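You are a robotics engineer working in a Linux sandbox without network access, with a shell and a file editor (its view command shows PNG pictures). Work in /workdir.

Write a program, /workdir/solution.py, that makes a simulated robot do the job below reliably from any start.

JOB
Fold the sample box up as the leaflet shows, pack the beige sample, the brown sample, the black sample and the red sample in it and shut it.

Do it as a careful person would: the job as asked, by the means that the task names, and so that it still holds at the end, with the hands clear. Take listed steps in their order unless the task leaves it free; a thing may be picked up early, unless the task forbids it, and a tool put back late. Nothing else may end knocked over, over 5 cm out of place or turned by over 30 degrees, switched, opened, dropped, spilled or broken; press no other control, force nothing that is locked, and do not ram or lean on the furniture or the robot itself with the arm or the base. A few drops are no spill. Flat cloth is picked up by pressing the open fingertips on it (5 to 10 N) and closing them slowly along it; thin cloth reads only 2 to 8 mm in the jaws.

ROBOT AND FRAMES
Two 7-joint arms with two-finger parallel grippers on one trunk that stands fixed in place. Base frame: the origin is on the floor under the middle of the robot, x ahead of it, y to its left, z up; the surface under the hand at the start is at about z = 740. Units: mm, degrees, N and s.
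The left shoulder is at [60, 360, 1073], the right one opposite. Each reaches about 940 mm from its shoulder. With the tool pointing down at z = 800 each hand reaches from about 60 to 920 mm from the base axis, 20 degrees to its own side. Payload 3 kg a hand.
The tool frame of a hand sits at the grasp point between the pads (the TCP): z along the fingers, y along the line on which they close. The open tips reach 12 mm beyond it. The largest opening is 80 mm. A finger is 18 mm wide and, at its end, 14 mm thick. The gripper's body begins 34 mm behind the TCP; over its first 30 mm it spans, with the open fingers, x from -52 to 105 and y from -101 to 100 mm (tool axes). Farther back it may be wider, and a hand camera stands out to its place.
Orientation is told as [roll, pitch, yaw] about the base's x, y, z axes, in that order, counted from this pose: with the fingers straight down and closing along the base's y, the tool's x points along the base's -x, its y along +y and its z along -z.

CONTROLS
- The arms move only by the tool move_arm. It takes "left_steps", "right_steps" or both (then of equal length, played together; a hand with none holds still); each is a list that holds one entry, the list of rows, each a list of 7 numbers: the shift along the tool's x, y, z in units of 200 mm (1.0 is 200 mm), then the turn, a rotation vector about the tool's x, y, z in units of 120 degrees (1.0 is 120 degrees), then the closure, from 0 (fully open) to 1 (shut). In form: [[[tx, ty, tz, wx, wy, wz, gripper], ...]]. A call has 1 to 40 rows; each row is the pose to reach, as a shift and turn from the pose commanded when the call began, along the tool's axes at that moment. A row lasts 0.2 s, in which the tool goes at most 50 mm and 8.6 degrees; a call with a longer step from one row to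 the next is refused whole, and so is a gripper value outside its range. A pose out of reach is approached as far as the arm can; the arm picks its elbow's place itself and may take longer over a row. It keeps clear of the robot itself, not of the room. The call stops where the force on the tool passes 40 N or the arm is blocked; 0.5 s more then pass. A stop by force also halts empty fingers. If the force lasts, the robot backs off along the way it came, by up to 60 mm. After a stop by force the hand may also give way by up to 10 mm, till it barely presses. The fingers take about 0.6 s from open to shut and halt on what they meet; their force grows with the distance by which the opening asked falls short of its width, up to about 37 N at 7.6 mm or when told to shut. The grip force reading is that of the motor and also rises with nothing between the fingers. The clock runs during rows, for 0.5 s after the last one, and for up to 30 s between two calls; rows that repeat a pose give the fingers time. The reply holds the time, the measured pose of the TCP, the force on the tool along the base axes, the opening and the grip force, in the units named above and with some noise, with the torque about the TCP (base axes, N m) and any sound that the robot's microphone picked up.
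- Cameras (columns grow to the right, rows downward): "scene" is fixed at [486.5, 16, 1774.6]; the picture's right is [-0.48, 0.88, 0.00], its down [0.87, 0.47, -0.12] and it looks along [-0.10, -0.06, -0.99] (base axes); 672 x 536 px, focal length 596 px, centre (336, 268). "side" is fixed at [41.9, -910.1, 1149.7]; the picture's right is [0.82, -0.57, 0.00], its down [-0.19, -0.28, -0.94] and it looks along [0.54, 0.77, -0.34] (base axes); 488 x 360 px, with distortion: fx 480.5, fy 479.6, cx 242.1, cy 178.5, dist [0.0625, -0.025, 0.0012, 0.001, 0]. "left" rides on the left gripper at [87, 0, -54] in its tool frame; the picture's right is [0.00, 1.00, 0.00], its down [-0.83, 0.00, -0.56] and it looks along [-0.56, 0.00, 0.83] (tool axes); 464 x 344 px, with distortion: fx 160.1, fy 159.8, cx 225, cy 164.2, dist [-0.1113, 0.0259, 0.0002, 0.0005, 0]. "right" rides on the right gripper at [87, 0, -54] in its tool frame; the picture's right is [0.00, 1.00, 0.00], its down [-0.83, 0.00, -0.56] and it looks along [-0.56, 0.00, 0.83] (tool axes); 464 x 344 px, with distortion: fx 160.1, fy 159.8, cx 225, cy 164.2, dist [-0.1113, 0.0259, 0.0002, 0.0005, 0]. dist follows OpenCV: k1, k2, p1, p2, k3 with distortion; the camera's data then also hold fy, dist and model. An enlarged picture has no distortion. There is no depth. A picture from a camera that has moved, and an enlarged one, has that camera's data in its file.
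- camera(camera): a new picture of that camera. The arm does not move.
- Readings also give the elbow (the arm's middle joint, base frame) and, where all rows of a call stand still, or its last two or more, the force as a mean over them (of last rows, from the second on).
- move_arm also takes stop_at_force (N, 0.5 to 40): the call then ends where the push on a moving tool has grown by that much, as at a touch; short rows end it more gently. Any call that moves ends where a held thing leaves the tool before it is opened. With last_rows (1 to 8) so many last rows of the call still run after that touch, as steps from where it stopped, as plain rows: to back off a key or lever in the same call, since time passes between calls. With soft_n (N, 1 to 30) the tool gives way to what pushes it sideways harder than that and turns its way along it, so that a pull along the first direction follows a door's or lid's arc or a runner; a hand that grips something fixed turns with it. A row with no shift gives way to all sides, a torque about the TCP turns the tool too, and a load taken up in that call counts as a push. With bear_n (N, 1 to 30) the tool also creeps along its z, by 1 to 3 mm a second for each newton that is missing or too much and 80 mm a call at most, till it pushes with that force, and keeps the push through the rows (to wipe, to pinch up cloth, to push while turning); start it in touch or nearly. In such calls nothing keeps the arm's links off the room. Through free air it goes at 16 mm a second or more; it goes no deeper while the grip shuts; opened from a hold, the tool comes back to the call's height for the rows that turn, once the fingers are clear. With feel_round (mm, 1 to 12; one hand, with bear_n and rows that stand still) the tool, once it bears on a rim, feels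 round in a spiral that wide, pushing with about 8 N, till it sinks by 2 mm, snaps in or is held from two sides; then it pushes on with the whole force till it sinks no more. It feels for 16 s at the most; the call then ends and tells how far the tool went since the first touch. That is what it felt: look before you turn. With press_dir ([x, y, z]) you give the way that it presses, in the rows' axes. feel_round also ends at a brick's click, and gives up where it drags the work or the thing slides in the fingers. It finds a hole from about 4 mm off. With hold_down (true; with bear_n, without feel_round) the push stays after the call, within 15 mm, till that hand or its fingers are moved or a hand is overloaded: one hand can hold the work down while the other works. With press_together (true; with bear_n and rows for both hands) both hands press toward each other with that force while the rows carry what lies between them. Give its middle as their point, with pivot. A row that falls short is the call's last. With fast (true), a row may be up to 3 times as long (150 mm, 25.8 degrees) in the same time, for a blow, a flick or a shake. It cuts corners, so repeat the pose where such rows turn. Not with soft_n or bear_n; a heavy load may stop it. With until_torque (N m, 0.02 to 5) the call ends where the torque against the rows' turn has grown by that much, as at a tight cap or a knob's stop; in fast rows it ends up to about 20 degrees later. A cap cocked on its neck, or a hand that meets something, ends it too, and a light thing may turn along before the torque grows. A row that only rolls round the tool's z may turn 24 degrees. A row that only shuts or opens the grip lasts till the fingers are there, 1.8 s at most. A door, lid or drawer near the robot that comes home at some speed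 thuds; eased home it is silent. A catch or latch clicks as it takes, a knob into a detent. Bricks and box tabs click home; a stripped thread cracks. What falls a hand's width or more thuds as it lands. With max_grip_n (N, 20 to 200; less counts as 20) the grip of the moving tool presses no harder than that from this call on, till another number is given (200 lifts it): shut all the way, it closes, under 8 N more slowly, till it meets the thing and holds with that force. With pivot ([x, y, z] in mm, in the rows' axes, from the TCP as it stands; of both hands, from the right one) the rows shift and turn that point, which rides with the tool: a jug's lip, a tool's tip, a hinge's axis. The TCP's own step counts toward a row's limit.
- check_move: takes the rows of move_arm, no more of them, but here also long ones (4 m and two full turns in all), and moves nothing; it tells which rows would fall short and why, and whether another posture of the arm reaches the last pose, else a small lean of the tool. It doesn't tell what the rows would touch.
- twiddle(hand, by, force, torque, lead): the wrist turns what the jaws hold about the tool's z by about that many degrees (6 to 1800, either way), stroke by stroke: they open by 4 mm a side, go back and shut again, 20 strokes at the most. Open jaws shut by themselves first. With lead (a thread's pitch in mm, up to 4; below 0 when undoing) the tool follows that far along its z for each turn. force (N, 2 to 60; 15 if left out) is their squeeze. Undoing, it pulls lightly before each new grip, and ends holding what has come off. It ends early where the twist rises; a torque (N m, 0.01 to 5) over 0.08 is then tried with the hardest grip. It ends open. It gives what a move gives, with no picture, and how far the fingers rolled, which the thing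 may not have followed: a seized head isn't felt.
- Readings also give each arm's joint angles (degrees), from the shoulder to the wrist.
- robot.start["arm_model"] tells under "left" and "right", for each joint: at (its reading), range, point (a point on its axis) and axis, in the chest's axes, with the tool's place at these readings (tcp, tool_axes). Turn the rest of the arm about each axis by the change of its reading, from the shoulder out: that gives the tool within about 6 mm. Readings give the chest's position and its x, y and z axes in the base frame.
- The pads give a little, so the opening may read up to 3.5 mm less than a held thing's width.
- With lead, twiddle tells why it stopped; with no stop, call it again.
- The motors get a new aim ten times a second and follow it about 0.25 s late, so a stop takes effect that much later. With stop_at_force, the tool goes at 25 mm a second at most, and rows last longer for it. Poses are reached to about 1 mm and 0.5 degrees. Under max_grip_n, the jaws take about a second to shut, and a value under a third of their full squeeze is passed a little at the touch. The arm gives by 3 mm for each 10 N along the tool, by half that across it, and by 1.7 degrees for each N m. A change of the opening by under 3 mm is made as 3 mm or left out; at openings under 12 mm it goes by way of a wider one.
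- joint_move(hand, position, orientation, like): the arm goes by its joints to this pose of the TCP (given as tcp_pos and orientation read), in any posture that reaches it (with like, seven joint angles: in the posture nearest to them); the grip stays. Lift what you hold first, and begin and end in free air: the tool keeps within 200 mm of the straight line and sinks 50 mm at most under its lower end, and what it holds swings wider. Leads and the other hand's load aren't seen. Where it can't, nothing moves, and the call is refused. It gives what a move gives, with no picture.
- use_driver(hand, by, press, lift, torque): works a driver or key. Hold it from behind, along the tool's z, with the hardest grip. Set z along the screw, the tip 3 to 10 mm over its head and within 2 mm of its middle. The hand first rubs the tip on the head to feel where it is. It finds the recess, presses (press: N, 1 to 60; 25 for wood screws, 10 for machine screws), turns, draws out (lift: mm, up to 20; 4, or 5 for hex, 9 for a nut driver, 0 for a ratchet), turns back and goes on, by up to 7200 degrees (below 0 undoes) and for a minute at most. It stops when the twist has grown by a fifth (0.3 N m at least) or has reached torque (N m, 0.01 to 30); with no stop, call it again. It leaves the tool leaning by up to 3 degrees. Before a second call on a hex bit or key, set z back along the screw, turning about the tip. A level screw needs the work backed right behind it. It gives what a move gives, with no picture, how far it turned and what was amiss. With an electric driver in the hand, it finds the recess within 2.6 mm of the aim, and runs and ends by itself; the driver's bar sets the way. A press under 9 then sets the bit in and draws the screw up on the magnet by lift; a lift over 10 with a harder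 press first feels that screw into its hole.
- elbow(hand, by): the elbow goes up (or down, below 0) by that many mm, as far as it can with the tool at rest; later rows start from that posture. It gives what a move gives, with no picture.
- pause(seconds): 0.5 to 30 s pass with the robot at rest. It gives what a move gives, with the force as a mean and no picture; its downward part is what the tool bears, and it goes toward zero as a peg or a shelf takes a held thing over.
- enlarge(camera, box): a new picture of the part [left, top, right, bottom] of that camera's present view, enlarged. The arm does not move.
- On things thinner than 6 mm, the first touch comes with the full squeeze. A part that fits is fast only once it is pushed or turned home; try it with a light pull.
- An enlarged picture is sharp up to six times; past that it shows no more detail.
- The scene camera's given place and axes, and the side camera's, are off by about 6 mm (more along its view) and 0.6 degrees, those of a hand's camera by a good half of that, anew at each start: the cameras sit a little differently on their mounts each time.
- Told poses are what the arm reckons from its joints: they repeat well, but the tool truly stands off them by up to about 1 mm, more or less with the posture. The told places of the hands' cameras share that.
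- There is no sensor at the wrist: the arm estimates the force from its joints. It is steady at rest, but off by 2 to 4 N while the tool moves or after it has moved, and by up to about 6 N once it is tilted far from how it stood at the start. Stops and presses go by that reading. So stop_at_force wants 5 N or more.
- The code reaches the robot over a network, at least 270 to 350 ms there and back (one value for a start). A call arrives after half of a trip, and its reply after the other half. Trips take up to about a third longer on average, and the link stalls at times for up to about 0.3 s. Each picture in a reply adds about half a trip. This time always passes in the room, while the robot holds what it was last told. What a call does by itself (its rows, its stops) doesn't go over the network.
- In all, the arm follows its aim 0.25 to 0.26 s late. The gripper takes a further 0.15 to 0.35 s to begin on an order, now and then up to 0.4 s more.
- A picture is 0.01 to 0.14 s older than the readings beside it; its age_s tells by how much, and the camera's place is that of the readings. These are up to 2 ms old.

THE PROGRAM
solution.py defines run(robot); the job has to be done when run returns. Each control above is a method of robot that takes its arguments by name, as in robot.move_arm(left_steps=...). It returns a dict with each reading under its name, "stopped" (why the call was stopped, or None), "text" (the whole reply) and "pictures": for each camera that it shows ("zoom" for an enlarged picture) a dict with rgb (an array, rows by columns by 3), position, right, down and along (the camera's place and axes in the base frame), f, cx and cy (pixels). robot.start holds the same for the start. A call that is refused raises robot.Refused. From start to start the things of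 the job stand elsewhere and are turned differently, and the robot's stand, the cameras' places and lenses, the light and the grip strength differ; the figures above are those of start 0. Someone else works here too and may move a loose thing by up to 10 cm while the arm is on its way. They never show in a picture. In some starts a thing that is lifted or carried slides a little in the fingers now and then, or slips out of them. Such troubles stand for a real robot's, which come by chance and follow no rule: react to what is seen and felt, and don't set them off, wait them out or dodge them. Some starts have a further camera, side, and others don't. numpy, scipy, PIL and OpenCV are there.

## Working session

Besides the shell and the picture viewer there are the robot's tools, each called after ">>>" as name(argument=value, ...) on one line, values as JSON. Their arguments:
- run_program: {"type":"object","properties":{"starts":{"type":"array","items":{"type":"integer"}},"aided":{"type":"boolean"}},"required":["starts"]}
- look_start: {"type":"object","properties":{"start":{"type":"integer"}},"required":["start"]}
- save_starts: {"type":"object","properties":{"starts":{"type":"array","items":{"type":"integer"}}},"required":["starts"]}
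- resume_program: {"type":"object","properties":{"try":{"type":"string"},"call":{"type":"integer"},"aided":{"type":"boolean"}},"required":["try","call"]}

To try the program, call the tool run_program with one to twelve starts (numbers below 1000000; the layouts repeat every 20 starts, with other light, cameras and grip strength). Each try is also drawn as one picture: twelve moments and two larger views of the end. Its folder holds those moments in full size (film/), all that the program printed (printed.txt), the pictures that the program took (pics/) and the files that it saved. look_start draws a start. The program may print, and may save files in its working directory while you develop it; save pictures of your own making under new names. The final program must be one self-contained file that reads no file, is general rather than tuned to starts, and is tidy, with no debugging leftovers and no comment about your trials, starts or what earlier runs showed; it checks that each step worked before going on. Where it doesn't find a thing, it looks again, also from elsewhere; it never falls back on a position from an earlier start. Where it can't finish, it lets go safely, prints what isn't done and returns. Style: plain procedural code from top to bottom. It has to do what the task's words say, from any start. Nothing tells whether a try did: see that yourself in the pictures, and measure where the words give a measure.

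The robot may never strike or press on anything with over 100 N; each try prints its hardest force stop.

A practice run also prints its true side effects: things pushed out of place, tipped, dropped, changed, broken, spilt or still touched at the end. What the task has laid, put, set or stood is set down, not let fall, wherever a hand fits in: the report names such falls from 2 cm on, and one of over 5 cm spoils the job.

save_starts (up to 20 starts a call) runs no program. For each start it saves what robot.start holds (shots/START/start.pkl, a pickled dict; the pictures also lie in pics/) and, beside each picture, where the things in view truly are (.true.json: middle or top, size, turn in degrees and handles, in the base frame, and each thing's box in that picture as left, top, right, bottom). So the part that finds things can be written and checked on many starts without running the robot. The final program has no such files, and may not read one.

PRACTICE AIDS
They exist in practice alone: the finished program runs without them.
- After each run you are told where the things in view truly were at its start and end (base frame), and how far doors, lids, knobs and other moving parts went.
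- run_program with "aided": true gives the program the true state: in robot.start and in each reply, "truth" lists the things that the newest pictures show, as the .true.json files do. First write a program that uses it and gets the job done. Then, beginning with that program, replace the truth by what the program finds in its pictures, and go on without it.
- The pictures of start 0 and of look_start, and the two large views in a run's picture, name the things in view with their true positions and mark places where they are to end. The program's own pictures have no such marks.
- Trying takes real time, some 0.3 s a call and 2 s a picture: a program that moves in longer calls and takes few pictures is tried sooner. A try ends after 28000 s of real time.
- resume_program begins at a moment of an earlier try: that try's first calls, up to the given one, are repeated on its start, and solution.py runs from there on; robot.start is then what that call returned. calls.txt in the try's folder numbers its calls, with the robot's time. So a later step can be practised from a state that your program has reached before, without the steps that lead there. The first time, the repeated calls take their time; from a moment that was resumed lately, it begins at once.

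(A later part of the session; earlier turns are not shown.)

```bash
cd /workdir && cat dev/p3_job.py
```

```text
# ---------------------------------------------------------------- getting ready

def survey():
    """Finds the blank and the table from high up, with both hands' cameras."""
    views = []
    for x, tilt in ((620, 0), (470, 20)):
        move_both(at([x, 200, 335], lean(0, 0, tilt), 80, BASE), at([x, -200, 335], lean(0, 0, tilt), 80, BASE), rest=2)
        views += [look(hand) for hand in HANDS]
    S.tint = {hand: table_tint([view for view in views if view.hand == hand]) for hand in HANDS}
    fits = [fit_box([view], search_box(view, (520, -150, 0), 300, np.arange(-60, 61, 3))) for view in views]
    fit = max(fits, key=lambda fit: fit.hits)
    if fit.hits < 60:
        raise Hitch("the blank was not seen")
    S.box = fit.frame
    map_table(views)
    return views


def calibrate_cameras():
    """Looks at the blank with the hands turned several ways, which shows how the cameras sit."""
    x, y = np.clip(S.box[0], 450, 640), np.clip(S.box[1], -230, -60)
    views = []
    for yaw, left_yaw in ((90, -90), (180, 0)):
        swing("right", at([x, y - 110, 200], lean(yaw), 80, BASE))
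        swing("left", at([x, y + 210, 200], lean(left_yaw), 80, BASE))
        views += [look(hand) for hand in HANDS]
    start = fit_box(views[-1:], search_box(views[-1], S.box, 130, S.box[2] + np.arange(-39, 40, 3)))
    fit = fit_box(views, start.frame, cameras=HANDS, reaches=(12, 7, 4, 2, 2))
    if fit.share < 0.7:
        S.camera_error = {hand: np.zeros(6) for hand in HANDS}
        raise Hitch("the views of the blank do not agree")
    S.box = fit.frame


def look_for_samples(wanted, views=()):
    """Looks from one place after another till the wanted samples are seen."""
    missing = set(wanted) - (see_samples(views, (570, 110), 400, 2) if views else set())
    for x, y, yaw in ((580, 200, 0), (480, 160, -180), (580, 260, -90), (680, 120, 0), (560, -40, 0), (440, 0, -180)):
        if not missing:
            return
        move("left", raised("left", 290))
        swing("left", at([x, y, 290], lean(yaw), 80, BASE))
        missing -= see_samples([look("left")], (x, y), 330, 2)
    if missing:
        raise GiveUp(f"could not find the {' and '.join(sorted(missing))} sample")


def work_place():
    """The box's place for folding: square, between the arms, on the table and clear of the leaflet."""
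    hands_reach = [(232, -90, 0), (232, -20, 0), (215, -270, 0), (215, -200, 0), (195, 130, 0), (140, 190, 0)]
    chosen = None
    for x in range(350, 670, 5):
        frame = np.array([x, np.interp(x, (360, 410), (0, WORK_Y)), 0.0])
        if chosen is not None and room(S.to_leaflet, place(hands_reach, frame)).min() < 4:
            break
        chosen = frame
        if x >= WORK_X and room(S.to_edge, frame) > 170 or x >= 600 and room(S.to_edge, frame) > 115:
            break
    return chosen


def rectangle_gap(points, frame, low, high):
    """How far points of the base frame lie outside a rectangle that is given in another frame."""
    local = within(points, frame)[..., :2]
    beyond = np.maximum(np.subtract(low, local), local - high)
    return np.linalg.norm(np.maximum(beyond, 0), axis=-1) + np.minimum(beyond.max(-1), 0)


def out_of_the_way(points):
    """By how much samples at these points keep clear of the blank's way, the folding and the leaflet."""
    gaps = [rectangle_gap(points, S.box + share * (S.work - S.box), (-140, -325), (140, 190)) - 55
            for share in np.linspace(0, 1, 9)]
    gaps += [rectangle_gap(points, S.work, (-180, -360), (180, 240)) - 45, room(S.to_leaflet, points) - 120,
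             740 - np.linalg.norm(points[..., :2] - SHOULDER["left"], axis=-1)]
    return np.min(gaps, axis=0)


def best_grip(colour, lengthwise_only):
    """The grip on a sample that leaves the hand most room: (frame, lean, opening, sample's width, room)."""
    x, y, yaw = S.samples[colour]
    half = np.array(SAMPLE[:2]) / 2
    out = np.array([x, y]) - SHOULDER["left"]
    grips = []
    for quarter in (90, 270) if lengthwise_only else (0, 90, 180, 270):
        frame = np.array([x, y, wrap(yaw + quarter, -225)])
        span = SAMPLE[0] if quarter % 180 else SAMPLE[1]
        opening = min(80, span + 20)
        outward = out @ [cos(frame[2]), sin(frame[2])] / np.linalg.norm(out)
        tilt = 0.0
        if np.linalg.norm(out) > 760:
            tilt = -18.0 if outward > 0 else 30.0
        fingers = place([(u, s * (opening / 2 + v), 0) for u in (-10, 0, 10) for v in (0, 7, 15)
                         for s in (1, -1)], frame)
        body = place([(u + tilt, v, 0) for u, v in ((-106, 0), (55, 0), (-32, -103), (32, -103), (-32, 103), (32, 103))],
                     frame)
        gaps = [rectangle_gap(fingers, other, -half, half).min() for name, other in S.samples.items() if name != colour]
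        gaps += [room(S.to_leaflet, body).min() - 5, 785 - np.linalg.norm(out) + 207 * abs(sin(tilt) * outward), 15]
        if S.bends["front wall"]:
            gaps.append(np.abs(rectangle_gap(fingers, S.box, *TRAY)).min() - 4)
        grips.append((min(gaps) - abs(frame[2] + 45) / 40, (frame, tilt, opening, span, min(gaps))))
    return max(grips, key=lambda grip: grip[0])[1]


def take(colour, lengthwise_only):
    """Picks a sample up with the left hand and returns the grip, or None if it can't be taken squarely by its ends
    when that is asked."""
    travel = 120 if room(S.to_leaflet, S.samples[colour]) > 170 else 290
    for count in range(6):
        frame, tilt, opening, span, gap = best_grip(colour, lengthwise_only)
        if lengthwise_only and (gap < 2 or tilt):
            return None
        if count == 0 or abs(frame[2] - last[2]) > 30:
            move("left", raised("left", travel))
            swing("left", at([0, 0, travel], lean(0, 0, tilt), opening, frame))
        last = frame
        settle("left", at([0, 0, 40 if count else 90], lean(0, 0, tilt), opening, frame))
        before = S.samples[colour]
        if colour not in see_samples([look("left")], frame[:2], 160, 1):
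            look_for_samples([colour])
        elif count and np.linalg.norm(S.samples[colour][:2] - before[:2]) < 4:
            break
    frame, tilt, opening, span, gap = best_grip(colour, lengthwise_only)
    if abs(frame[2] - last[2]) > 30:
        raise Hitch(f"the {colour} sample lies otherwise than it did")
    low = GRIP_HEIGHT + 9 * abs(sin(tilt))
    move("left", at([0, 0, 30], lean(0, 0, tilt), opening, frame))
    if not lower(at([0, 0, low], lean(0, 0, tilt), opening, frame)):
        raise Hitch(f"the fingers came down on something at the {colour} sample")
    set_opening("left", 0)
    if abs(width("left") - span + 1) > 4:
        set_opening("left", 80)
        raise Hitch(f"the {colour} sample is not between the fingers")
    return frame, tilt, opening, span


def lower(pose):
    """Lowers the left hand till it touches something; tells whether it came within 3 mm of the pose."""
    for _ in range(4):
        before = measured("left")[0][2]
        if not feel("left", pose, 5, 7) or measured("left")[0][2] - pose[0][2] < 3:
            return True
        if before - measured("left")[0][2] < 1:
            break
    return False


def check_hold(colour, span):
    """If the sample is lost, the fingers open and that is a hitch."""
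    if abs(width("left") - span + 1) > 5:
        set_opening("left", 80)
        S.samples[colour][:2] = S.aim["left"][0][:2]
        raise Hitch("the sample slipped out of the fingers")


def carry(colour, way, span):
    """Carries the held sample along a way."""
    stopped = move("left", way, 25, rest=1, may_stop=True)
    check_hold(colour, span)
    if stopped:
        move("left", [raised("left", 75), (way[-1][0] + 45 * UP, *way[-1][1:]), way[-1]], 25, rest=1, may_stop=True)
        check_hold(colour, span)


def at_the_tray(frame):
    """Whether a sample there has to be lifted over the walls to get away."""
    return S.bends["front wall"] and rectangle_gap([*frame[:2], TABLE], S.box, *TRAY) < 45


def put_aside(colour, grip):
    """Sets the held sample down on the nearest free spot that is out of the way."""
    frame, tilt, opening, span = grip
    spots = grid(np.arange(300, 820, 10), np.arange(100, 480, 10), TABLE).reshape(-1, 3)
    margins = [out_of_the_way(spots), room(S.to_edge, spots) - 55,
               np.linalg.norm(spots[:, :2] - SHOULDER["left"], axis=1) - 380]
    margins += [np.linalg.norm(spots[:, :2] - other[:2], axis=1) - 100 for name, other in S.samples.items()
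                if name != colour]
    value = np.minimum(np.min(margins, axis=0), 10) - np.linalg.norm(spots[:, :2] - frame[:2], axis=1) / 50
    spot = np.array([*spots[value.argmax(), :2], frame[2]])
    low = GRIP_HEIGHT + 9 * abs(sin(tilt))
    height = low + (70 if at_the_tray(S.aim["left"][0]) else 25)
    carry(colour, [raised("left", height), at([0, 0, height], lean(0, 0, tilt), 0, spot)], span)
    lower(at([0, 0, low - 1], lean(0, 0, tilt), 0, spot))
    set_opening("left", opening)
    S.samples[colour] = np.array([*spot[:2], S.samples[colour][2]])
    move("left", raised("left", 60))


def park(colour):
    put_aside(colour, take(colour, False))


def clear_the_way():
    """Parks the samples that lie in the way, those first that the fingers have most room at."""
    for _ in range(8):
        in_the_way = [colour for colour, frame in S.samples.items() if out_of_the_way(np.array([*frame[:2], TABLE])) < -8]
        if not in_the_way:
            return
        colour = max(in_the_way, key=lambda colour: min(best_grip(colour, False)[4], 8) + S.samples[colour][1] / 100)
        attempt(f"move the {colour} sample aside", park, colour)


def slide_blank():
    """Slides the blank to the work place under a fingertip of each hand."""
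    def pads(frame, height):
        poses = {}
        for hand, y, outward in (("left", 40, 12), ("right", -220, -12)):
            far = np.linalg.norm(place([0, y, 0], start)[:2] - SHOULDER[hand]) > 690
            poses[hand] = at([0, y, height], turn(UP, -frame[2]) @ lean(0, outward, -15 if far else 15), 0, frame)
        return poses

    start = S.box
    move_both(raised("left", 110), raised("right", 110))
    for hand in ("right", "left"):
        swing(hand, pads(start, 110)[hand])
    for _ in range(8):
        locate("right")
        off = S.work - S.box
        if abs(off[0]) < 6 and abs(off[1]) < 10 and abs(off[2]) < 2:
            return
        start = S.box
        play(pads(start, 14), rest=1)
        play(pads(start, 3.5), 4)
        count = int((np.linalg.norm(off[:2]) + 3.5 * abs(off[2])) / 12) + 2
        frames = [start + off * share for share in np.arange(1, count + 1) / count]
        play({hand: [pads(frame, 3.5)[hand] for frame in frames] for hand in HANDS}, rest=1, may_stop=True, bear_n=12)
        S.box = min(frames, key=lambda frame: sum(np.linalg.norm(pose[0] - S.aim[hand][0])
                                                  for hand, pose in pads(frame, 3.5).items()))
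        move_both(raised("left", 110), raised("right", 110), rest=1)
        for hand in HANDS:
            aim_where_it_is(hand)
    raise Hitch("the blank does not follow the fingers")


# ---------------------------------------------------------------- folding

# Where a hand holds the card down, the Y and height from which it looks beforehand, and from where the
# other hand, which works, looks at the card.
ON_FRONT = SimpleNamespace(hand="left", point=(0, 95), attitude=lean(0, 0, 10), opening=80, lookout=(95, 130),
                           worker="right", viewpoint=((0, -200, 150), lean(90)))
ON_BACK = SimpleNamespace(hand="right", point=(0, -100), attitude=lean(180, 0, -10), opening=80, lookout=(-100, 130),
                          worker="left", viewpoint=((0, 115, 130), lean(-90)))
ON_LID_END = SimpleNamespace(hand="right", point=(20, -268), attitude=lean(90, -17), opening=0, lookout=(-268, 80),
                             worker="left", viewpoint=((0, -110, 150), lean(-90, 8)))
ON_LID = SimpleNamespace(hand="left", point=(0, -165), attitude=lean(-90, 15), opening=0, lookout=(60, 130),
                         worker="right", viewpoint=((40, -280, 140), lean(90, -8)))


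def hold_down(spot):
    """Has one hand press on the flat card, unless it does so already."""
    def fingers(height):
        return at([*spot.point, height], spot.attitude, spot.opening)

    hand = spot.hand
    if S.holds.get(hand) is spot:
        return
    withdraw_both()
    swing(hand, at([spot.point[0], *spot.lookout], spot.attitude, spot.opening))
    locate(hand)
    settle(hand, [fingers(spot.lookout[1] - 30), fingers(9.5)])
    before = force(hand)
    move(hand, fingers(4 - 0.3 * HOLD_FORCE), 3, may_stop=True)
    press_down(hand, spot)
    sideways = (force(hand) - before) * [1, 1, 0]
    if np.linalg.norm(sideways) > 3:
        press_down(hand, spot, 0.3 * sideways)


def inspect(spot, opening=0):
    """With the card held down at a spot, the other hand looks where the box is; returns the view."""
    hold_down(spot)
    pose = at(*spot.viewpoint, opening)
    if np.linalg.norm(pose[0] - S.aim[spot.worker][0]) > 15:
        swing(spot.worker, pose)
    view = locate(spot.worker)
    if np.linalg.norm(tip_of(spot.hand)[:2] - spot.point) > 9:
        raise Hitch("the card has moved under the holding hand")
    return view


def touch_table(hand, pose_at):
    """The height at which the fingertips meet the table, felt for along pose_at(height); beyond the
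    table's edge, the height at which they would."""
    settle(hand, [pose_at(height) for height in (70, 10, 4)])
    for _ in range(3):
        if not feel(hand, pose_at(-2.5), 0.7, 5):
            break
        touch = (measured(hand)[0] - pose_at(0)[0])[2]
        if touch < 2:
            return touch
    return 1.2


def crease(spot, name, along, attitude, top, seconds, rest, attitude_over=None):
    """Folds a panel with the back of the closed fingers: lifts it by its edge, gets under it, bends it
    over to top and waits there, so that it springs back to about rest."""
    _, hinge, way, outline = PANELS[name]
    way = np.array([*way, 0.0])
    root = np.array([*hinge, 0.0]) + along * (1 - np.abs(way) - UP)
    depth = max((np.array([*corner, 0.0]) - root) @ way for corner in outline)
    attitude_over = attitude if attitude_over is None else attitude_over

    def finger(out, height, attitude=attitude):
        back = attitude[:, 1] * np.sign(attitude[:, 1] @ way)
        return at(root + out * way + height * UP + 14 * back, attitude)

    def arc(radius, angles, attitude=attitude):
        return [finger(radius * cos(angle), radius * sin(angle) + table, attitude) for angle in angles]

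    hand = spot.worker
    inspect(spot)
    swing(hand, finger(depth + 7, 100))
    unloaded = force(hand)
    table = touch_table(hand, lambda height: finger(depth + 7, height))
    S.springy |= {name} | {child for child, panel in PANELS.items() if panel[0] == name}
    S.bends[name] = rest
    move(hand, [finger(depth + out, table + 0.3) for out in (7, 0, -3, -6)]
< truncated lines 319-350 >
...36 * sin(angle) - 5, 36 * cos(angle) + 10, 13, 6) for angle in (-10, 5, 20, 35, 50)]
               + [pad(32, 24, 17, 3), pad(43, 10, 22)], 8)
    move(hand, [pad(10 + 36 * sin(angle), 10 + 36 * cos(angle), 22) for angle in np.linspace(105, 155, 4)], 10, rest=6)
    move(hand, [pad(44, 0, 22), pad(44, 8, 100)], 15)
    if still_out(inspect(spot, 46), name):
        raise Hitch("the ear still stands out")


def straighten_sides():
    """Nudges both sides upright, so that the ears lie low enough for the front wall to roll over them."""
    inspect(ON_BACK, 36)
    for across in (-1, 1):
        move("left", [at([across * 94, 52, height], lean(-90, 8), 36) for height in (90, 33)])
        move("left", at([across * 70, 52, 33], lean(-90, 8), 36), 6, rest=2)
        move("left", [at([across * 84, 52, height], lean(-90, 8), 36) for height in (33, 90)], 15)


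def finger_edge(y, height, tilt, opening, x, to_far, back=0):
    """The left hand across the front wall, with the tip of its rear finger at y and height: the pad's
    corner, or with back=14 the back's."""
    reach = back + opening / 2
    return at([x, y + reach * cos(tilt), height - reach * sin(tilt)], lean(0, tilt, to_far), opening)


def front_lies_flat():
    return still_out(look("left"), "inner wall", "wall top", "front wall")


def raise_front_wall():
    """Lifts the front strip by its edge, hooks the front finger behind it and stands the wall up."""
    hinge, depth = 81.6, 102.2

    def finger(out, height):
        return finger_edge(hinge + out, height, 0, 0, 45, 6, back=14)

    def hook(out, height, x=45, to_far=0):
        return at([x, hinge + out - 40 * cos(20), height + table + 40 * sin(20)], lean(0, 20, to_far), 80)

    table = touch_table("left", lambda height: finger(depth + 7, height))
    move("left", [finger(depth + out, table + 0.3) for out in (7, 0, -3, -6)]
         + [finger((depth - 7 - angle / 4) * cos(angle), (depth - 7 - angle / 4) * sin(angle) + table)
            for angle in (6, 12, 20, 28, 36)], 8, rest=5)
    move("left", [finger(depth + 10, 60), hook(depth + 8, 60), hook(depth + 8, 6)], 20, rest=1)
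    move("left", [hook(96, 7), hook(82, 18), hook(66, 42), hook(42, 62, 52, 5), hook(14, 68, 58, 10),
                  hook(0, 70, 58, 10)], 8, rest=15)
    move("left", [hook(45, 66, 58, 10), hook(75, 66, 58, 10), hook(75, 130, 58, 10)], 15)
    settle("left", at([45, 170, 130], lean(0, 0, 6), 80))
    if front_lies_flat():
        raise Hitch("the front wall still lies flat")


def roll_front_wall():
    """Stands the front wall up and curls the strip over it, till the inner wall hangs between the fingers.
    A strip that is curled already is straddled instead."""
    if S.bends["inner wall"]:
        move("left", [finger_edge(y, z, 38, 80, 58, 10) for y, z in ((66, 130), (66, 64))], 20, rest=1)
        move("left", [finger_edge(23, 79, 38, 80, 58, 10), finger_edge(51, 57, 38, 44, 58, 10)], 6, rest=1)
    else:
        move("left", [finger_edge(y, z, 25, 70, 58, 10, 14) for y, z in ((150, 125), (150, 70), (118, 78))], 20, rest=1)
        move("left", [finger_edge(y, z, 25, 70, 58, 10, 14) for y, z in ((90, 84), (68, 78), (53, 64))]
             + [finger_edge(48, 53, 25, 70, 58, 10)], 8, rest=1)
    push_through("left", [finger_edge(48, 53, 25, 44, 58, 10), finger_edge(43, 40, 12, 44, 58, 10),
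                          finger_edge(42, 25, 0, 44, 58, 10)], 5, 1)
    S.bends["inner wall"] = 65.0
    push_through("left", [finger_edge(50, 16, 0, 34, 52, 5), finger_edge(54, 10, 0, 30, 52, 5)], 3, 1)


def press_tabs_home():
    """Pinches the inner wall against the front wall, which brings the tabs over their slots; then the fingers
    only guide the walls, while the hand's body presses on their top."""
    def astride(y, height, opening):
        return at([52, y, height], lean(0, 0, 5), opening)

    for y in (78.3, 79.5, 77, 78.3):
        move("left", astride(76, 10, 0), 3, rest=8, may_stop=True)
        aim_where_it_is("left")
        move("left", shifted("left", opening=0), rest=3, may_stop=True)
        if not 6 < width("left") < 12.5:
            raise Hitch(f"the front wall is {width('left'):.0f} mm thick between the fingers")
        S.box[:2] = place([0, tip_of("left")[1] - 78.3, 0], S.box)[:2]
        move("left", astride(78.3, tip_of("left")[2] - 4, 0), 2, may_stop=True)
        move("left", shifted("left", opening=9), rest=4, may_stop=True)
        move("left", astride(y, tip_of("left")[2] - 11.5, 9), 1.5, rest=3, may_stop=True)
        if S.clicks < 2:
            move("left", astride(78.3, 5, 16), 4, rest=3, may_stop=True)
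        if S.clicks >= 2:
            return
    raise Hitch("the tabs were not heard to click")


def lock_front_wall():
    """Rolls the inner wall over the ears and pushes its tabs home."""
    hold_down(ON_BACK)
    swing("left", at([45, 170, 130], lean(0, 0, 6)))
    S.springy |= {"front wall", "wall top", "inner wall", "tab+", "tab-"}
    S.bends.update({"front wall": 50.0, "wall top": 30.0})
    if not S.bends["inner wall"] and front_lies_flat():
        raise_front_wall()
    roll_front_wall()
    try:
        press_tabs_home()
    finally:
        move("left", shifted("left", UP * 5, width("left") + 24), 2, rest=3, may_stop=True)
    move("left", raised("left", 75))
    S.springy = {"back ear+", "back ear-"}
    S.bends.update({"front wall": 89.5, "wall top": 84.0, "inner wall": 95.0, "side+": 89.5, "side-": 89.5,
                    "front ear+": 90.0, "front ear-": 90.0})


def fold_near_wing():
    crease(ON_LID_END, "wing-", -216, lean(-90, 8), 156, 6, 90)


def fold_far_wing():
    crease(ON_LID, "wing+", -240, lean(90, -8), 156, 6, 90)


def fold_flap():
    """The flap is folded less far, so that it will spring against the inner wall and keep the lid shut."""
    crease(ON_LID, "flap", 50, lean(180, 0, 5), 134, 4, 76, lean(180, -10, 5))


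def raise_back_wall():
    """Tips the tray on its back by the front wall and sets it down again.  The table bends the back wall,
    which then stays up at a slant with the lid."""
    def astride(angle, opening=0, above=0):
        hinge = np.array([0, -81.6, CARD / 2])
        tip = [10, 78.3, 9 + 0.35 * to_far + above]
        return at(hinge + turn([1, 0, 0], angle) @ (tip - hinge), lean(0, -angle, to_far), opening)

    to_far = np.interp(S.box[0], (400, 600), (18, 0))
    withdraw_both()
    swing("right", astride(0, 40, 140), flare=0)
    locate("right")
    settle("right", [astride(0, 40, 60), astride(0, 40)], 25)
    set_opening("right", 0)
    if not 6 < width("right") < 12.5:
        raise Hitch("the front wall is not between the fingers")
    S.springy |= {"back wall", "lid", "flap", "wing+", "wing-"}
    S.bends["back wall"] = 44.0
    arc = [astride(angle) for angle in range(6, 91, 6)]
    move("right", arc, 20, rest=1, may_stop=True)
    wait(6)
    reached = np.argmin([np.linalg.norm(pose[0] - S.aim["right"][0]) for pose in arc])
    move("right", arc[reached::-1], 20, may_stop=True)
    feel("right", astride(0), 4, 8)
    set_opening("right", 40)
    move("right", raised("right", 70))
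    withdraw("right")
    swing("left", at([0, 40, 170], lean(-90), 80))
    S.bends["back wall"] = likeliest_bend(locate("left"), "back wall", np.arange(0.0, 91, 3))
    if S.bends["back wall"] < 25:
        raise Hitch("the lid has sunk back")


# ---------------------------------------------------------------- packing and shutting

# Where each sample goes in the tray, with the hand's yaw: three side by side and one across behind them.
SLOTS = {"beige": (-53, 8, 0), "brown": (0, 8, 0), "black": (53, 8, 0), "red": (0, -53, -90)}


def watch_tray():
    """The right hand, which is idle during the packing, looks from above the lid where the tray is."""
    pose = at([0, -200, 250], lean(90), S.aim["right"][2])
    if np.linalg.norm(pose[0] - S.aim["right"][0]) > 15:
        move("right", raised("right", 250))
        swing("right", pose)
    locate("right")


def set_in_slot(colour, grip):
    """Carries the held sample low over the table, lifts it over the front wall and sets it down in its slot."""
    frame, _, _, span = grip
    x, y, yaw = SLOTS[colour]
    attitude = lean(yaw)
    if at_the_tray(frame):
        carry(colour, [raised("left", 70), at([x, 145, 70], attitude)], span)
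    else:
        start = within([*frame[:2], TABLE], S.box)
        abreast = at([start[0], max(start[1], 150), 30], lean(frame[2] - S.box[2]))
        carry(colour, [raised("left", 30), abreast, at([x, 160, 30], attitude)], span)
    locate("right")
    carry(colour, [at([x, 145, 70], attitude), at([x, y, 70], attitude)], span)
    for nudge in ((0, 0), (0, -3), (0, 3), (3, 0), (-3, 0)):
        settle("left", at([x + nudge[0], y + nudge[1], 66], attitude))
        lower(at([x + nudge[0], y + nudge[1], CARD + GRIP_HEIGHT - 1], attitude))
        if tip_of("left")[2] < CARD + GRIP_HEIGHT + 7:
            break
    else:
        raise Hitch("the sample finds no room in the box")
    check_hold(colour, span)
    S.samples[colour] = np.array([*place(tip_of("left"), S.box)[:2], S.box[2] + yaw + 90])
    set_opening("left", 73)
    S.packed.append(colour)
    move("left", raised("left", 110))


def pack(colour):
    """Takes a sample by its ends and packs it; after a hitch, a sample that is still held is set down."""
    watch_tray()
    grip = take(colour, True)
    if grip is None:
        park(colour)
        grip = take(colour, True)
    if grip is None:
        raise Hitch("there is no room to take the sample by its ends")
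    try:
        set_in_slot(colour, grip)
    except Hitch:
        if S.aim["left"][2] < 1:
            move("left", raised("left", 75))
            put_aside(colour, grip)
        raise


def on_lid(wall, lid, radius):
    """Y and height of a point on the outside of the lid, with the back wall and the lid bent by these angles."""
    both = wall + lid
    return (-81.6 - 47 * cos(wall) - radius * cos(both) - CARD / 2 * sin(both),
            CARD / 2 + 47 * sin(wall) + radius * sin(both) - CARD / 2 * cos(both))


def from_behind(y, height, tilt):
    """The right hand's closed fingers, leaning back, with the front corner of their tips at y and height."""
    return at([0, y - 9 * cos(tilt), height - 9 * sin(tilt)], lean(90, -tilt))


def from_front(y, height, tilt):
    """The left hand's closed fingers, leaning forward, with the rear corner of their tips at y and height."""
    return at([0, y + 9 * cos(tilt), height - 9 * sin(tilt)], lean(-90, tilt))


def behind_lid(steps):
    return [from_behind(*on_lid(wall, lid, radius), tilt) for wall, lid, radius, tilt in steps]


def stand_back_wall():
    """The right fingertips push the lid upright by its end, then go down behind it and push by its hinge:
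    there the wall has to follow."""
    y, height = on_lid(36, 4, 130)
    swing("right", from_behind(-320, 140, 40))
    settle("right", from_behind(y - 40, height - 8, 40), 30)
    move("right", behind_lid([(36, 4, 130, 40), (50, 15, 125, 40), (62, 18, 125, 40), (72, 22, 125, 40)])
         + [from_behind(-96, 112, 40), from_behind(-118, 54, 40)], 12)
    move("right", [from_behind(y, height, 40) for y, height in ((-105, 59), (-93, 64), (-76, 67))], 6, rest=1)


def shut_lid():
    """The right hand swings the lid over; the left steadies the tray, then tucks the flap inside."""
    withdraw("right")
    swing("left", at([0, 60, 190], lean(-90)))
    locate("left")
    settle("left", [from_front(75, 95, 35), from_front(75, 62, 35)])
    move("left", from_front(75, 49, 35), 2, rest=1)
    stand_back_wall()
    move("right", behind_lid([(89, 35, 35, 35), (89, 48, 50, 30), (89, 58, 65, 25), (89, 63, 72, 25)]), 8, rest=1)
    move("left", [from_front(88, 62, 35), from_front(105, 80, 25)], 10)
    move("right", behind_lid([(89, 68, 76, 25)]), 8, rest=1)
    move("left", [from_front(y, z, 25) for y, z in ((90, 82), (75, 80), (61, 76))], 6, rest=1)
    move_both([from_front(61, 66, 25), from_front(62, 58, 25)], behind_lid([(89, 73, 78, 25), (89, 79, 80, 25)]), 4, rest=1)
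    move("left", [from_front(80, 62, 25), from_front(150, 90, 25)], 10)
    feel("right", behind_lid([(90, 84, 82, 20), (90, 97, 84, 15)]), 4, 25)
    pressed = tip_of("right")[2]
    wait(8)
    move("right", raised("right", 80), 15)
    settle("right", at([0, -60, 200], lean(90)))
    S.bends.update({"back wall": 88.0, "lid": 92.0, "flap": 88.0})
    wait(5)
    settle("left", at([0, 170, 130], lean(-90)))
    S.bends["lid"] = likeliest_bend(locate("left"), "lid", np.arange(30.0, 97, 2))
    if pressed > 54 or S.bends["lid"] < 85:
        raise Hitch("the lid is not down")


# ---------------------------------------------------------------- the job

def get_ready():
    views = attempt("find the blank", survey)
    attempt("measure the blank", calibrate_cameras)
    map_table(views)
    look_for_samples(COLOURS, views)
    S.work = work_place()
    swing("right", at([480, -400, 200], lean(0), 0, BASE))
    clear_the_way()
    attempt("slide the blank to its place", slide_blank)


def fold_sides():
    for end in "+-":
        attempt("fold a side up", fold_side, end)


def fold_ears():
    for hand, name in (("right", "back ear-"), ("right", "back ear+"), ("left", "front ear+"), ("left", "front ear-")):
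        attempt(f"fold a {name[:-1]} in", fold_ear, hand, name)


def fold_front():
    attempt("straighten the sides", straighten_sides)
    attempt("lock the front wall", lock_front_wall)


def fold_lid():
    attempt("fold the near wing", fold_near_wing)
    attempt("fold the far wing", fold_far_wing)
    attempt("fold the flap", fold_flap)


def fold_back():
    attempt("raise the back wall", raise_back_wall)


def pack_samples():
    for colour in COLOURS:
        attempt(f"pack the {colour} sample", pack, colour, tries=5)


def shut():
    attempt("shut the lid", shut_lid)


STEPS = [("laying the blank out", get_ready), ("folding the sides", fold_sides), ("folding the ears", fold_ears),
         ("locking the front wall", fold_front), ("folding the wings and the flap", fold_lid),
         ("raising the back wall", fold_back), ("packing the samples", pack_samples), ("shutting the lid", shut)]


def begin(robot):
    S.robot, S.reading = robot, robot.start
    S.aim = {hand: measured(hand) for hand in HANDS}
    S.camera_error = {hand: np.zeros(6) for hand in HANDS}
    S.box, S.to_edge = np.array([500.0, 0.0, 0.0]), np.ones(MAP.shape[:2])
    S.bends, S.springy = dict.fromkeys(PANELS, 0.0), set()
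    S.holds, S.samples, S.packed, S.clicks = {}, {}, [], 0


def run(robot):
    begin(robot)
    for index, (_, step) in enumerate(STEPS):
        try:
            step()
        except (GiveUp, Hitch, robot.Refused) as trouble:
            print(f"Stopped: {trouble}.  Not done: {', '.join(name for name, _ in STEPS[index:])}.")
            break
    else:
        print("The box is folded, packed and shut.")
    withdraw_both()
```

```bash
cd /workdir && sed -n 312,356p dev/p3_job.py; cat dev/p2_vision.py
```

```text
    inspect(spot)
    swing(hand, finger(depth + 7, 100))
    unloaded = force(hand)
    table = touch_table(hand, lambda height: finger(depth + 7, height))
    S.springy |= {name} | {child for child, panel in PANELS.items() if panel[0] == name}
    S.bends[name] = rest
    move(hand, [finger(depth + out, table + 0.3) for out in (7, 0, -3, -6)]
         + arc(depth - 7, (10, 20, 30, 40, 48)), 6, rest=1)
    move(hand, [finger(depth + 4, table + 0.65 * depth), finger(depth + 4, table + 2.3)], 10, rest=1)
    under = [finger(depth * cos(angle) - 4.2, table + max(1.7, depth * (sin(angle) - 0.25)))
             for angle in (15, 22, 31, 40, 50, 62, 75)]
    if feel(hand, under[:4], 6, 14):
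        raise Hitch("the finger did not get under the panel")
    move(hand, under[4:], 6)
    move(hand, arc(0.765 * depth, np.linspace(90, top, 6), attitude_over), 8, rest=1)
    wait(seconds)
    push = np.linalg.norm(force(hand) - unloaded)
    move(hand, arc(0.765 * depth, [110], attitude_over) + [finger(22, 0.8 * depth), finger(22, 100)], 15)
    if name.startswith("side") and push < 4 or still_out(inspect(spot), name):
        raise Hitch("the finger missed the panel")


def fold_side(end):
    crease(ON_FRONT, "side" + end, -55, lean(90, -5), 162, 8, 87)


def fold_ear(hand, name):
    """Swings an ear in between the sides with the pad of the outer finger."""
    spot = ON_FRONT if hand == "right" else ON_BACK
    across, along = (1 if name.endswith("+") else -1), (1 if hand == "left" else -1)

    def pad(inward, out, height, tilt=0):
        return at([across * (63.6 - inward), along * (78.2 + out), height], lean(-90 * along, 5 * along, across * tilt), 46)

    inspect(spot, 46)
    swing(hand, pad(-28, 44, 100, 6), droop=70 if across < 0 and S.box[0] < 450 else 35)
    settle(hand, pad(-28, 44, 13, 6))
    S.bends[name] = 84.0
    move(hand, [pad(36 * sin(angle) - 5, 36 * cos(angle) + 10, 13, 6) for angle in (-10, 5, 20, 35, 50)]
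               + [pad(32, 24, 17, 3), pad(43, 10, 22)], 8)
    move(hand, [pad(10 + 36 * sin(angle), 10 + 36 * cos(angle), 22) for angle in np.linspace(105, 155, 4)], 10, rest=6)
    move(hand, [pad(44, 0, 22), pad(44, 8, 100)], 15)
    if still_out(inspect(spot, 46), name):
        raise Hitch("the ear still stands out")



# ---------------------------------------------------------------- pictures

FOCAL, CENTRE, VIEW_SIZE = 160.0, np.array([250.0, 180.0]), (500, 290)
CARD_WARMTH = 0.36      # log(red / blue) of the card, over that of the table
CARD_BLOOM = 0.45       # pixels by which the bright card looks larger than it is


def project(view, points, error=None):
    """Pixels of base-frame points; error is the camera's shift and turn off its told place."""
    error = S.camera_error[view.hand] if error is None else error
    seen = ((points - view.position) @ view.axes.T - error[:3]) @ turn(error[3:], 1.0)
    return CENTRE + FOCAL * seen[..., :2] / np.maximum(seen[..., 2:], 5.0)


def on_table(eye, points):
    """Where the lines of sight through these points meet the plane of the table."""
    return eye + (points - eye) * (eye[2] - TABLE) / np.maximum(eye[2] - points[..., 2:], 20)


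def pick(image, pixels):
    pixels = pixels.astype(np.float32)
    return cv2.remap(image, pixels[..., 0], pixels[..., 1], cv2.INTER_LINEAR)


def paint(mask, pixels, value=1):
    cv2.fillConvexPoly(mask, cv2.convexHull(np.round(pixels * 8).astype(np.int32)), value, shift=3)


def hand_parts(pose):
    """The corners of boxes that enclose a hand: both fingers first, then the body, camera and wrist."""
    position, axes, opening = pose
    inner = opening / 2 - 3
    boxes = [((-13, 13), (s * inner, s * (inner + 26)), (-34, 15)) for s in (1, -1)]
    boxes += [((-35, 35), (-105, 105), (-160, -32)), ((-55, 108), (-20, 20), (-115, -32)),
              ((-70, 70), (-70, 70), (-330, -160))]
    return [np.array(np.meshgrid(*box)).reshape(3, -1).T @ axes.T + position for box in boxes]


def make_view(hand, picture, reading):
    """A hand's picture without distortion, as log colours, with the hands masked out."""
    lens = np.array([[picture["f"], 0, picture["cx"]], [0, picture.get("fy", picture["f"]), picture["cy"]], [0, 0, 1]])
    ideal = np.array([[FOCAL, 0, CENTRE[0]], [0, FOCAL, CENTRE[1]], [0, 0, 1]])
    pixels = cv2.initUndistortRectifyMap(lens, np.array(picture.get("dist", [0.0] * 5), float), None, ideal,
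                                         VIEW_SIZE, cv2.CV_32FC2)[0]
    rgb = np.asarray(picture["rgb"], np.float32)
    view = SimpleNamespace(hand=hand, position=np.array(picture["position"], float),
                           axes=np.array([picture[k] for k in ("right", "down", "along")], float),
                           colour=np.log(pick(rgb, pixels) + 8))
    view.warmth = view.colour[..., 0] - view.colour[..., 2]
    valid = (pick(np.ones(rgb.shape[:2], np.float32), pixels) > 0.99).astype(np.uint8)
    for other in HANDS:
        for part in hand_parts(measured(other, reading))[:2 if other == hand else None]:
            paint(valid, project(view, part), 0)
    view.valid = cv2.erode(valid, np.ones((5, 5), np.uint8), borderValue=0).astype(np.float32)
    return view


def look(hand):
    reply = S.robot.camera(camera=hand)
    return make_view(hand, reply["pictures"][hand], S.reading)


def chroma(colour):
    return colour[..., :1] - colour[..., 1:]


def table_tint(views):
    """The commonest chroma in the middle of the table, as one camera shows it."""
    patch = grid(np.arange(540, 700, 4), np.arange(-480, 400, 4), TABLE)
    found = []
    for view in views:
        pixels = project(view, patch)
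        found.append(chroma(pick(view.colour, pixels))[pick(view.valid, pixels) > 0.99])
    found = np.vstack(found)
    found = found[found[:, 1] < np.percentile(found[:, 1], 20) + CARD_WARMTH / 3]
    return np.median(found, 0)


def cardness(view):
    """+1 where the picture shows card, -1 where it shows something cooler, 0 where it shows nothing."""
    return np.clip((view.warmth - S.tint[view.hand][1]) / CARD_WARMTH * 4 - 1.8, -1, 1) * view.valid


# ---------------------------------------------------------------- finding the box

def rim_points(outline):
    """Points along an outline and their outward normals."""
    points, normals = [], []
    for a, b in zip(outline, outline[1:] + outline[:1]):
        a, b = np.array([*a, 0.0]), np.array([*b, 0.0])
        length = np.linalg.norm(b - a)
        for share in np.linspace(0, 1, int(length / 5) + 3)[1:-1]:
            points.append(a + share * (b - a))
            normals.append(np.cross(b - a, UP) / length)
    return np.array(points), np.array(normals)


RIMS = {name: rim_points(panel[3]) for name, panel in PANELS.items()}
CORNERS = {name: np.array([(x, y, z) for x, y in panel[3] for z in (-CARD / 2, CARD / 2)])
           for name, panel in PANELS.items()}


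def panel_frames(frame, bends):
    """For each panel, the turn and shift that take it from the flat blank to its place."""
    frames = {None: (turn(UP, frame[2]), np.array([frame[0], frame[1], TABLE + CARD / 2]))}
    for name, (parent, hinge, way, _) in PANELS.items():
        axes, origin = frames[parent]
        if bends.get(name):
            bent = turn([way[1], -way[0], 0], bends[name])
            hinge = np.array([*hinge, 0.0])
            axes, origin = axes @ bent, origin + axes @ (hinge - bent @ hinge)
        frames[name] = axes, origin
    return frames


def silhouette(view, frame, bends, names=PANELS):
    mask = np.zeros(VIEW_SIZE[::-1], np.uint8)
    frames = panel_frames(frame, bends)
    for name in names:
        paint(mask, project(view, CORNERS[name] @ frames[name][0].T + frames[name][1]))
    return mask.astype(np.float32)


def match_outline(view, frame, bends, reach, springy=()):
    """Pairs points on the box's expected outline with the edges of card seen within reach of them.
    The springy panels, whose angles are only roughly known, take no part, and beyond the table's edge
    the outline need not show."""
    frames = panel_frames(frame, bends)
    mask = silhouette(view, frame, bends)
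    valid = view.valid * (1 - cv2.dilate(silhouette(view, frame, bends, springy), np.ones((7, 7))))
    steps = np.arange(-reach - 1.5, reach + 1.6, 0.25)
    matches, expected = [], 0
    for name, (points, normals) in RIMS.items():
        axes, origin = frames[name]
        sight = (view.position - origin) @ axes - points
        points = points - np.outer(np.sign(sight[:, 2]) * np.sign((sight * normals).sum(1)), UP) * CARD / 2
        pixels = project(view, points @ axes.T + origin)
        along = project(view, (points + np.cross(UP, normals)) @ axes.T + origin) - pixels
        out = along[:, ::-1] * [1, -1] / (np.linalg.norm(along, axis=1, keepdims=True) + 1e-9)
        ends = pixels[:, None] + out[:, None] * np.array([[-3], [3]])
        sides = pick(mask, ends)
        out *= np.sign(sides[:, :1] - sides[:, 1:])
        usable = (np.abs(sides[:, 0] - sides[:, 1]) > 0.9) & (pick(valid, ends).min(1) > 0.99)
        usable &= pick(mask, pixels[:, None] + 1.5 * out[:, None])[:, 0] < 0.7
        if not usable.any():
            continue
        points, pixels, out = points[usable], pixels[usable], out[usable]
        line = pixels[:, None] + out[:, None] * steps[:, None]
        profile = cv2.blur(pick(view.warmth, line), (5, 1))
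        drop = (profile[:, :-8] - profile[:, 8:]) * (pick(view.valid, line)[:, 4:-4] > 0.99)
        drop *= drop == cv2.dilate(drop, np.ones((1, 7)))
        offsets = steps[4:-4][(drop * (1 - 0.3 * np.abs(steps[4:-4]) / reach)).argmax(1)]
        found = (drop.max(1) > CARD_WARMTH / 5) & (np.abs(offsets) <= reach)
        backdrop = on_table(view.position, points @ axes.T + origin)
        expected += (found | (room(S.to_edge, backdrop) > 0)).sum()
        matches.append((name, points[found], (pixels + out * (offsets[:, None] - CARD_BLOOM))[found], out[found]))
    return matches, expected


def fit_box(views, frame, cameras=(), reaches=(9, 5, 3, 2.5)):
    """Fits the box's place, and the errors of the named cameras, to the outlines in the views."""
    start = np.r_[frame, np.zeros(6 * len(cameras))]
    doubt = np.r_[5, 5, 1.5, [2, 2, 4, 0.2, 0.2, 0.2] * len(cameras)]

    def misses(values):
        frames, errors = panel_frames(values[:3], S.bends), dict(zip(cameras, values[3:].reshape(-1, 6)))
        result = [(values - start) / doubt * 0.6]
        for view, (matches, _) in zip(views, matched):
            if matches:
                points = np.vstack([p @ frames[name][0].T + frames[name][1] for name, p, _, _ in matches])
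                seen, out = (np.vstack([match[k] for match in matches]) for k in (2, 3))
                result.append(((project(view, points, errors.get(view.hand)) - seen) * out).sum(1))
        return np.concatenate(result)

    values = start
    for reach in reaches:
        matched = [match_outline(view, values[:3], S.bends, reach, S.springy) for view in views]
        values = least_squares(misses, values, loss="cauchy", f_scale=reach / 4, x_scale=doubt, max_nfev=12).x
        S.camera_error.update(zip(cameras, values[3:].reshape(-1, 6)))
    hits = int((np.abs(misses(values)[len(values):]) < 1.8).sum())
    expected = sum(count for _, count in matched)
    return SimpleNamespace(frame=values[:3], hits=hits, expected=expected, share=hits / max(1, expected))


def search_box(view, frame, span, yaws):
    """The place within span of the given one where the box's outline fits the card in the view best."""
    step, shifts = 4.0, int(span / 4)
    near = grid(*[np.arange(-110, 111) * step] * 2) + [frame[0], frame[1], TABLE]
    wide = grid(*[np.arange(-110 - shifts, 111 + shifts) * step] * 2) + [frame[0], frame[1], TABLE]
    seen = pick(cardness(view), project(view, wide))
    best = -np.inf, frame
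    for yaw in yaws:
        frames = panel_frames((frame[0], frame[1], yaw), S.bends)
        shape = np.zeros(near.shape[:2], np.uint8)
        for name in PANELS:
            cast = on_table(view.position, CORNERS[name] @ frames[name][0].T + frames[name][1])
            paint(shape, (cast - near[0, 0])[:, 1::-1] / step)
        shape = shape.astype(np.float32)
        score = cv2.matchTemplate(seen, shape - cv2.GaussianBlur(shape, (0, 0), 4), cv2.TM_CCORR)
        i, j = np.unravel_index(score.argmax(), score.shape)
        if score[i, j] > best[0]:
            best = score[i, j], np.array([frame[0] + (i - shifts) * step, frame[1] + (j - shifts) * step, yaw])
    return best[1]


def locate(hand):
    """Looks where the box is now, and returns the view.  While it is held down, its steady panels may be
    out of sight."""
    view = look(hand)
    fit = fit_box([view], S.box)
    if S.holds and fit.expected < 30:
        return view
    if fit.share < 0.8:
        other = fit_box([view], search_box(view, S.box, 130, S.box[2] + np.arange(-39, 40, 3)))
        if other.hits > 1.2 * fit.hits and other.share > fit.share:
            fit = other
    if fit.hits < 20 or fit.share < 0.5:
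        raise Lost("the box was not seen clearly")
    S.box = fit.frame
    return view


def locate_from_above():
    """Searches a wider stretch of the table for the box, from high up."""
    move("left", raised("left", 300))
    swing("left", at([np.clip(S.box[0], 450, 600), S.box[1] + 60, 300], lean(-90), S.aim["left"][2], BASE))
    view = look("left")
    fit = fit_box([view], search_box(view, S.box, 200, S.box[2] + np.arange(-45, 46, 3)))
    if fit.hits > 30 and fit.share > 0.5:
        S.box = fit.frame


def still_out(view, name, *parents):
    """Whether card is seen over the table where a panel would be if it and these parents were not folded."""
    axes, origin = panel_frames(S.box, {**S.bends, **dict.fromkeys((name, *parents), 0)})[name]
    low, high = CORNERS[name].min(0), CORNERS[name].max(0)
    shares = np.linspace(0.15, 0.85, 12)
    points = (low + grid(shares, shares, 0.5) * (high - low)) @ axes.T + origin
    pixels = project(view, points)
    telling = (pick(view.valid - cv2.dilate(silhouette(view, S.box, S.bends), np.ones((7, 7))), pixels) > 0.99)
    telling &= room(S.to_edge, on_table(view.position, points)) > 0
    return telling.sum() > 10 and pick(cardness(view), pixels)[telling].mean() > -0.2


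def likeliest_bend(view, name, angles):
    """The angle of one panel at which most of the expected outline is really seen."""
    def support(angle):
        matches, expected = match_outline(view, S.box, {**S.bends, name: angle}, 2)
        return 2 * sum(len(match[1]) for match in matches) - expected
    return max(angles, key=support)
```

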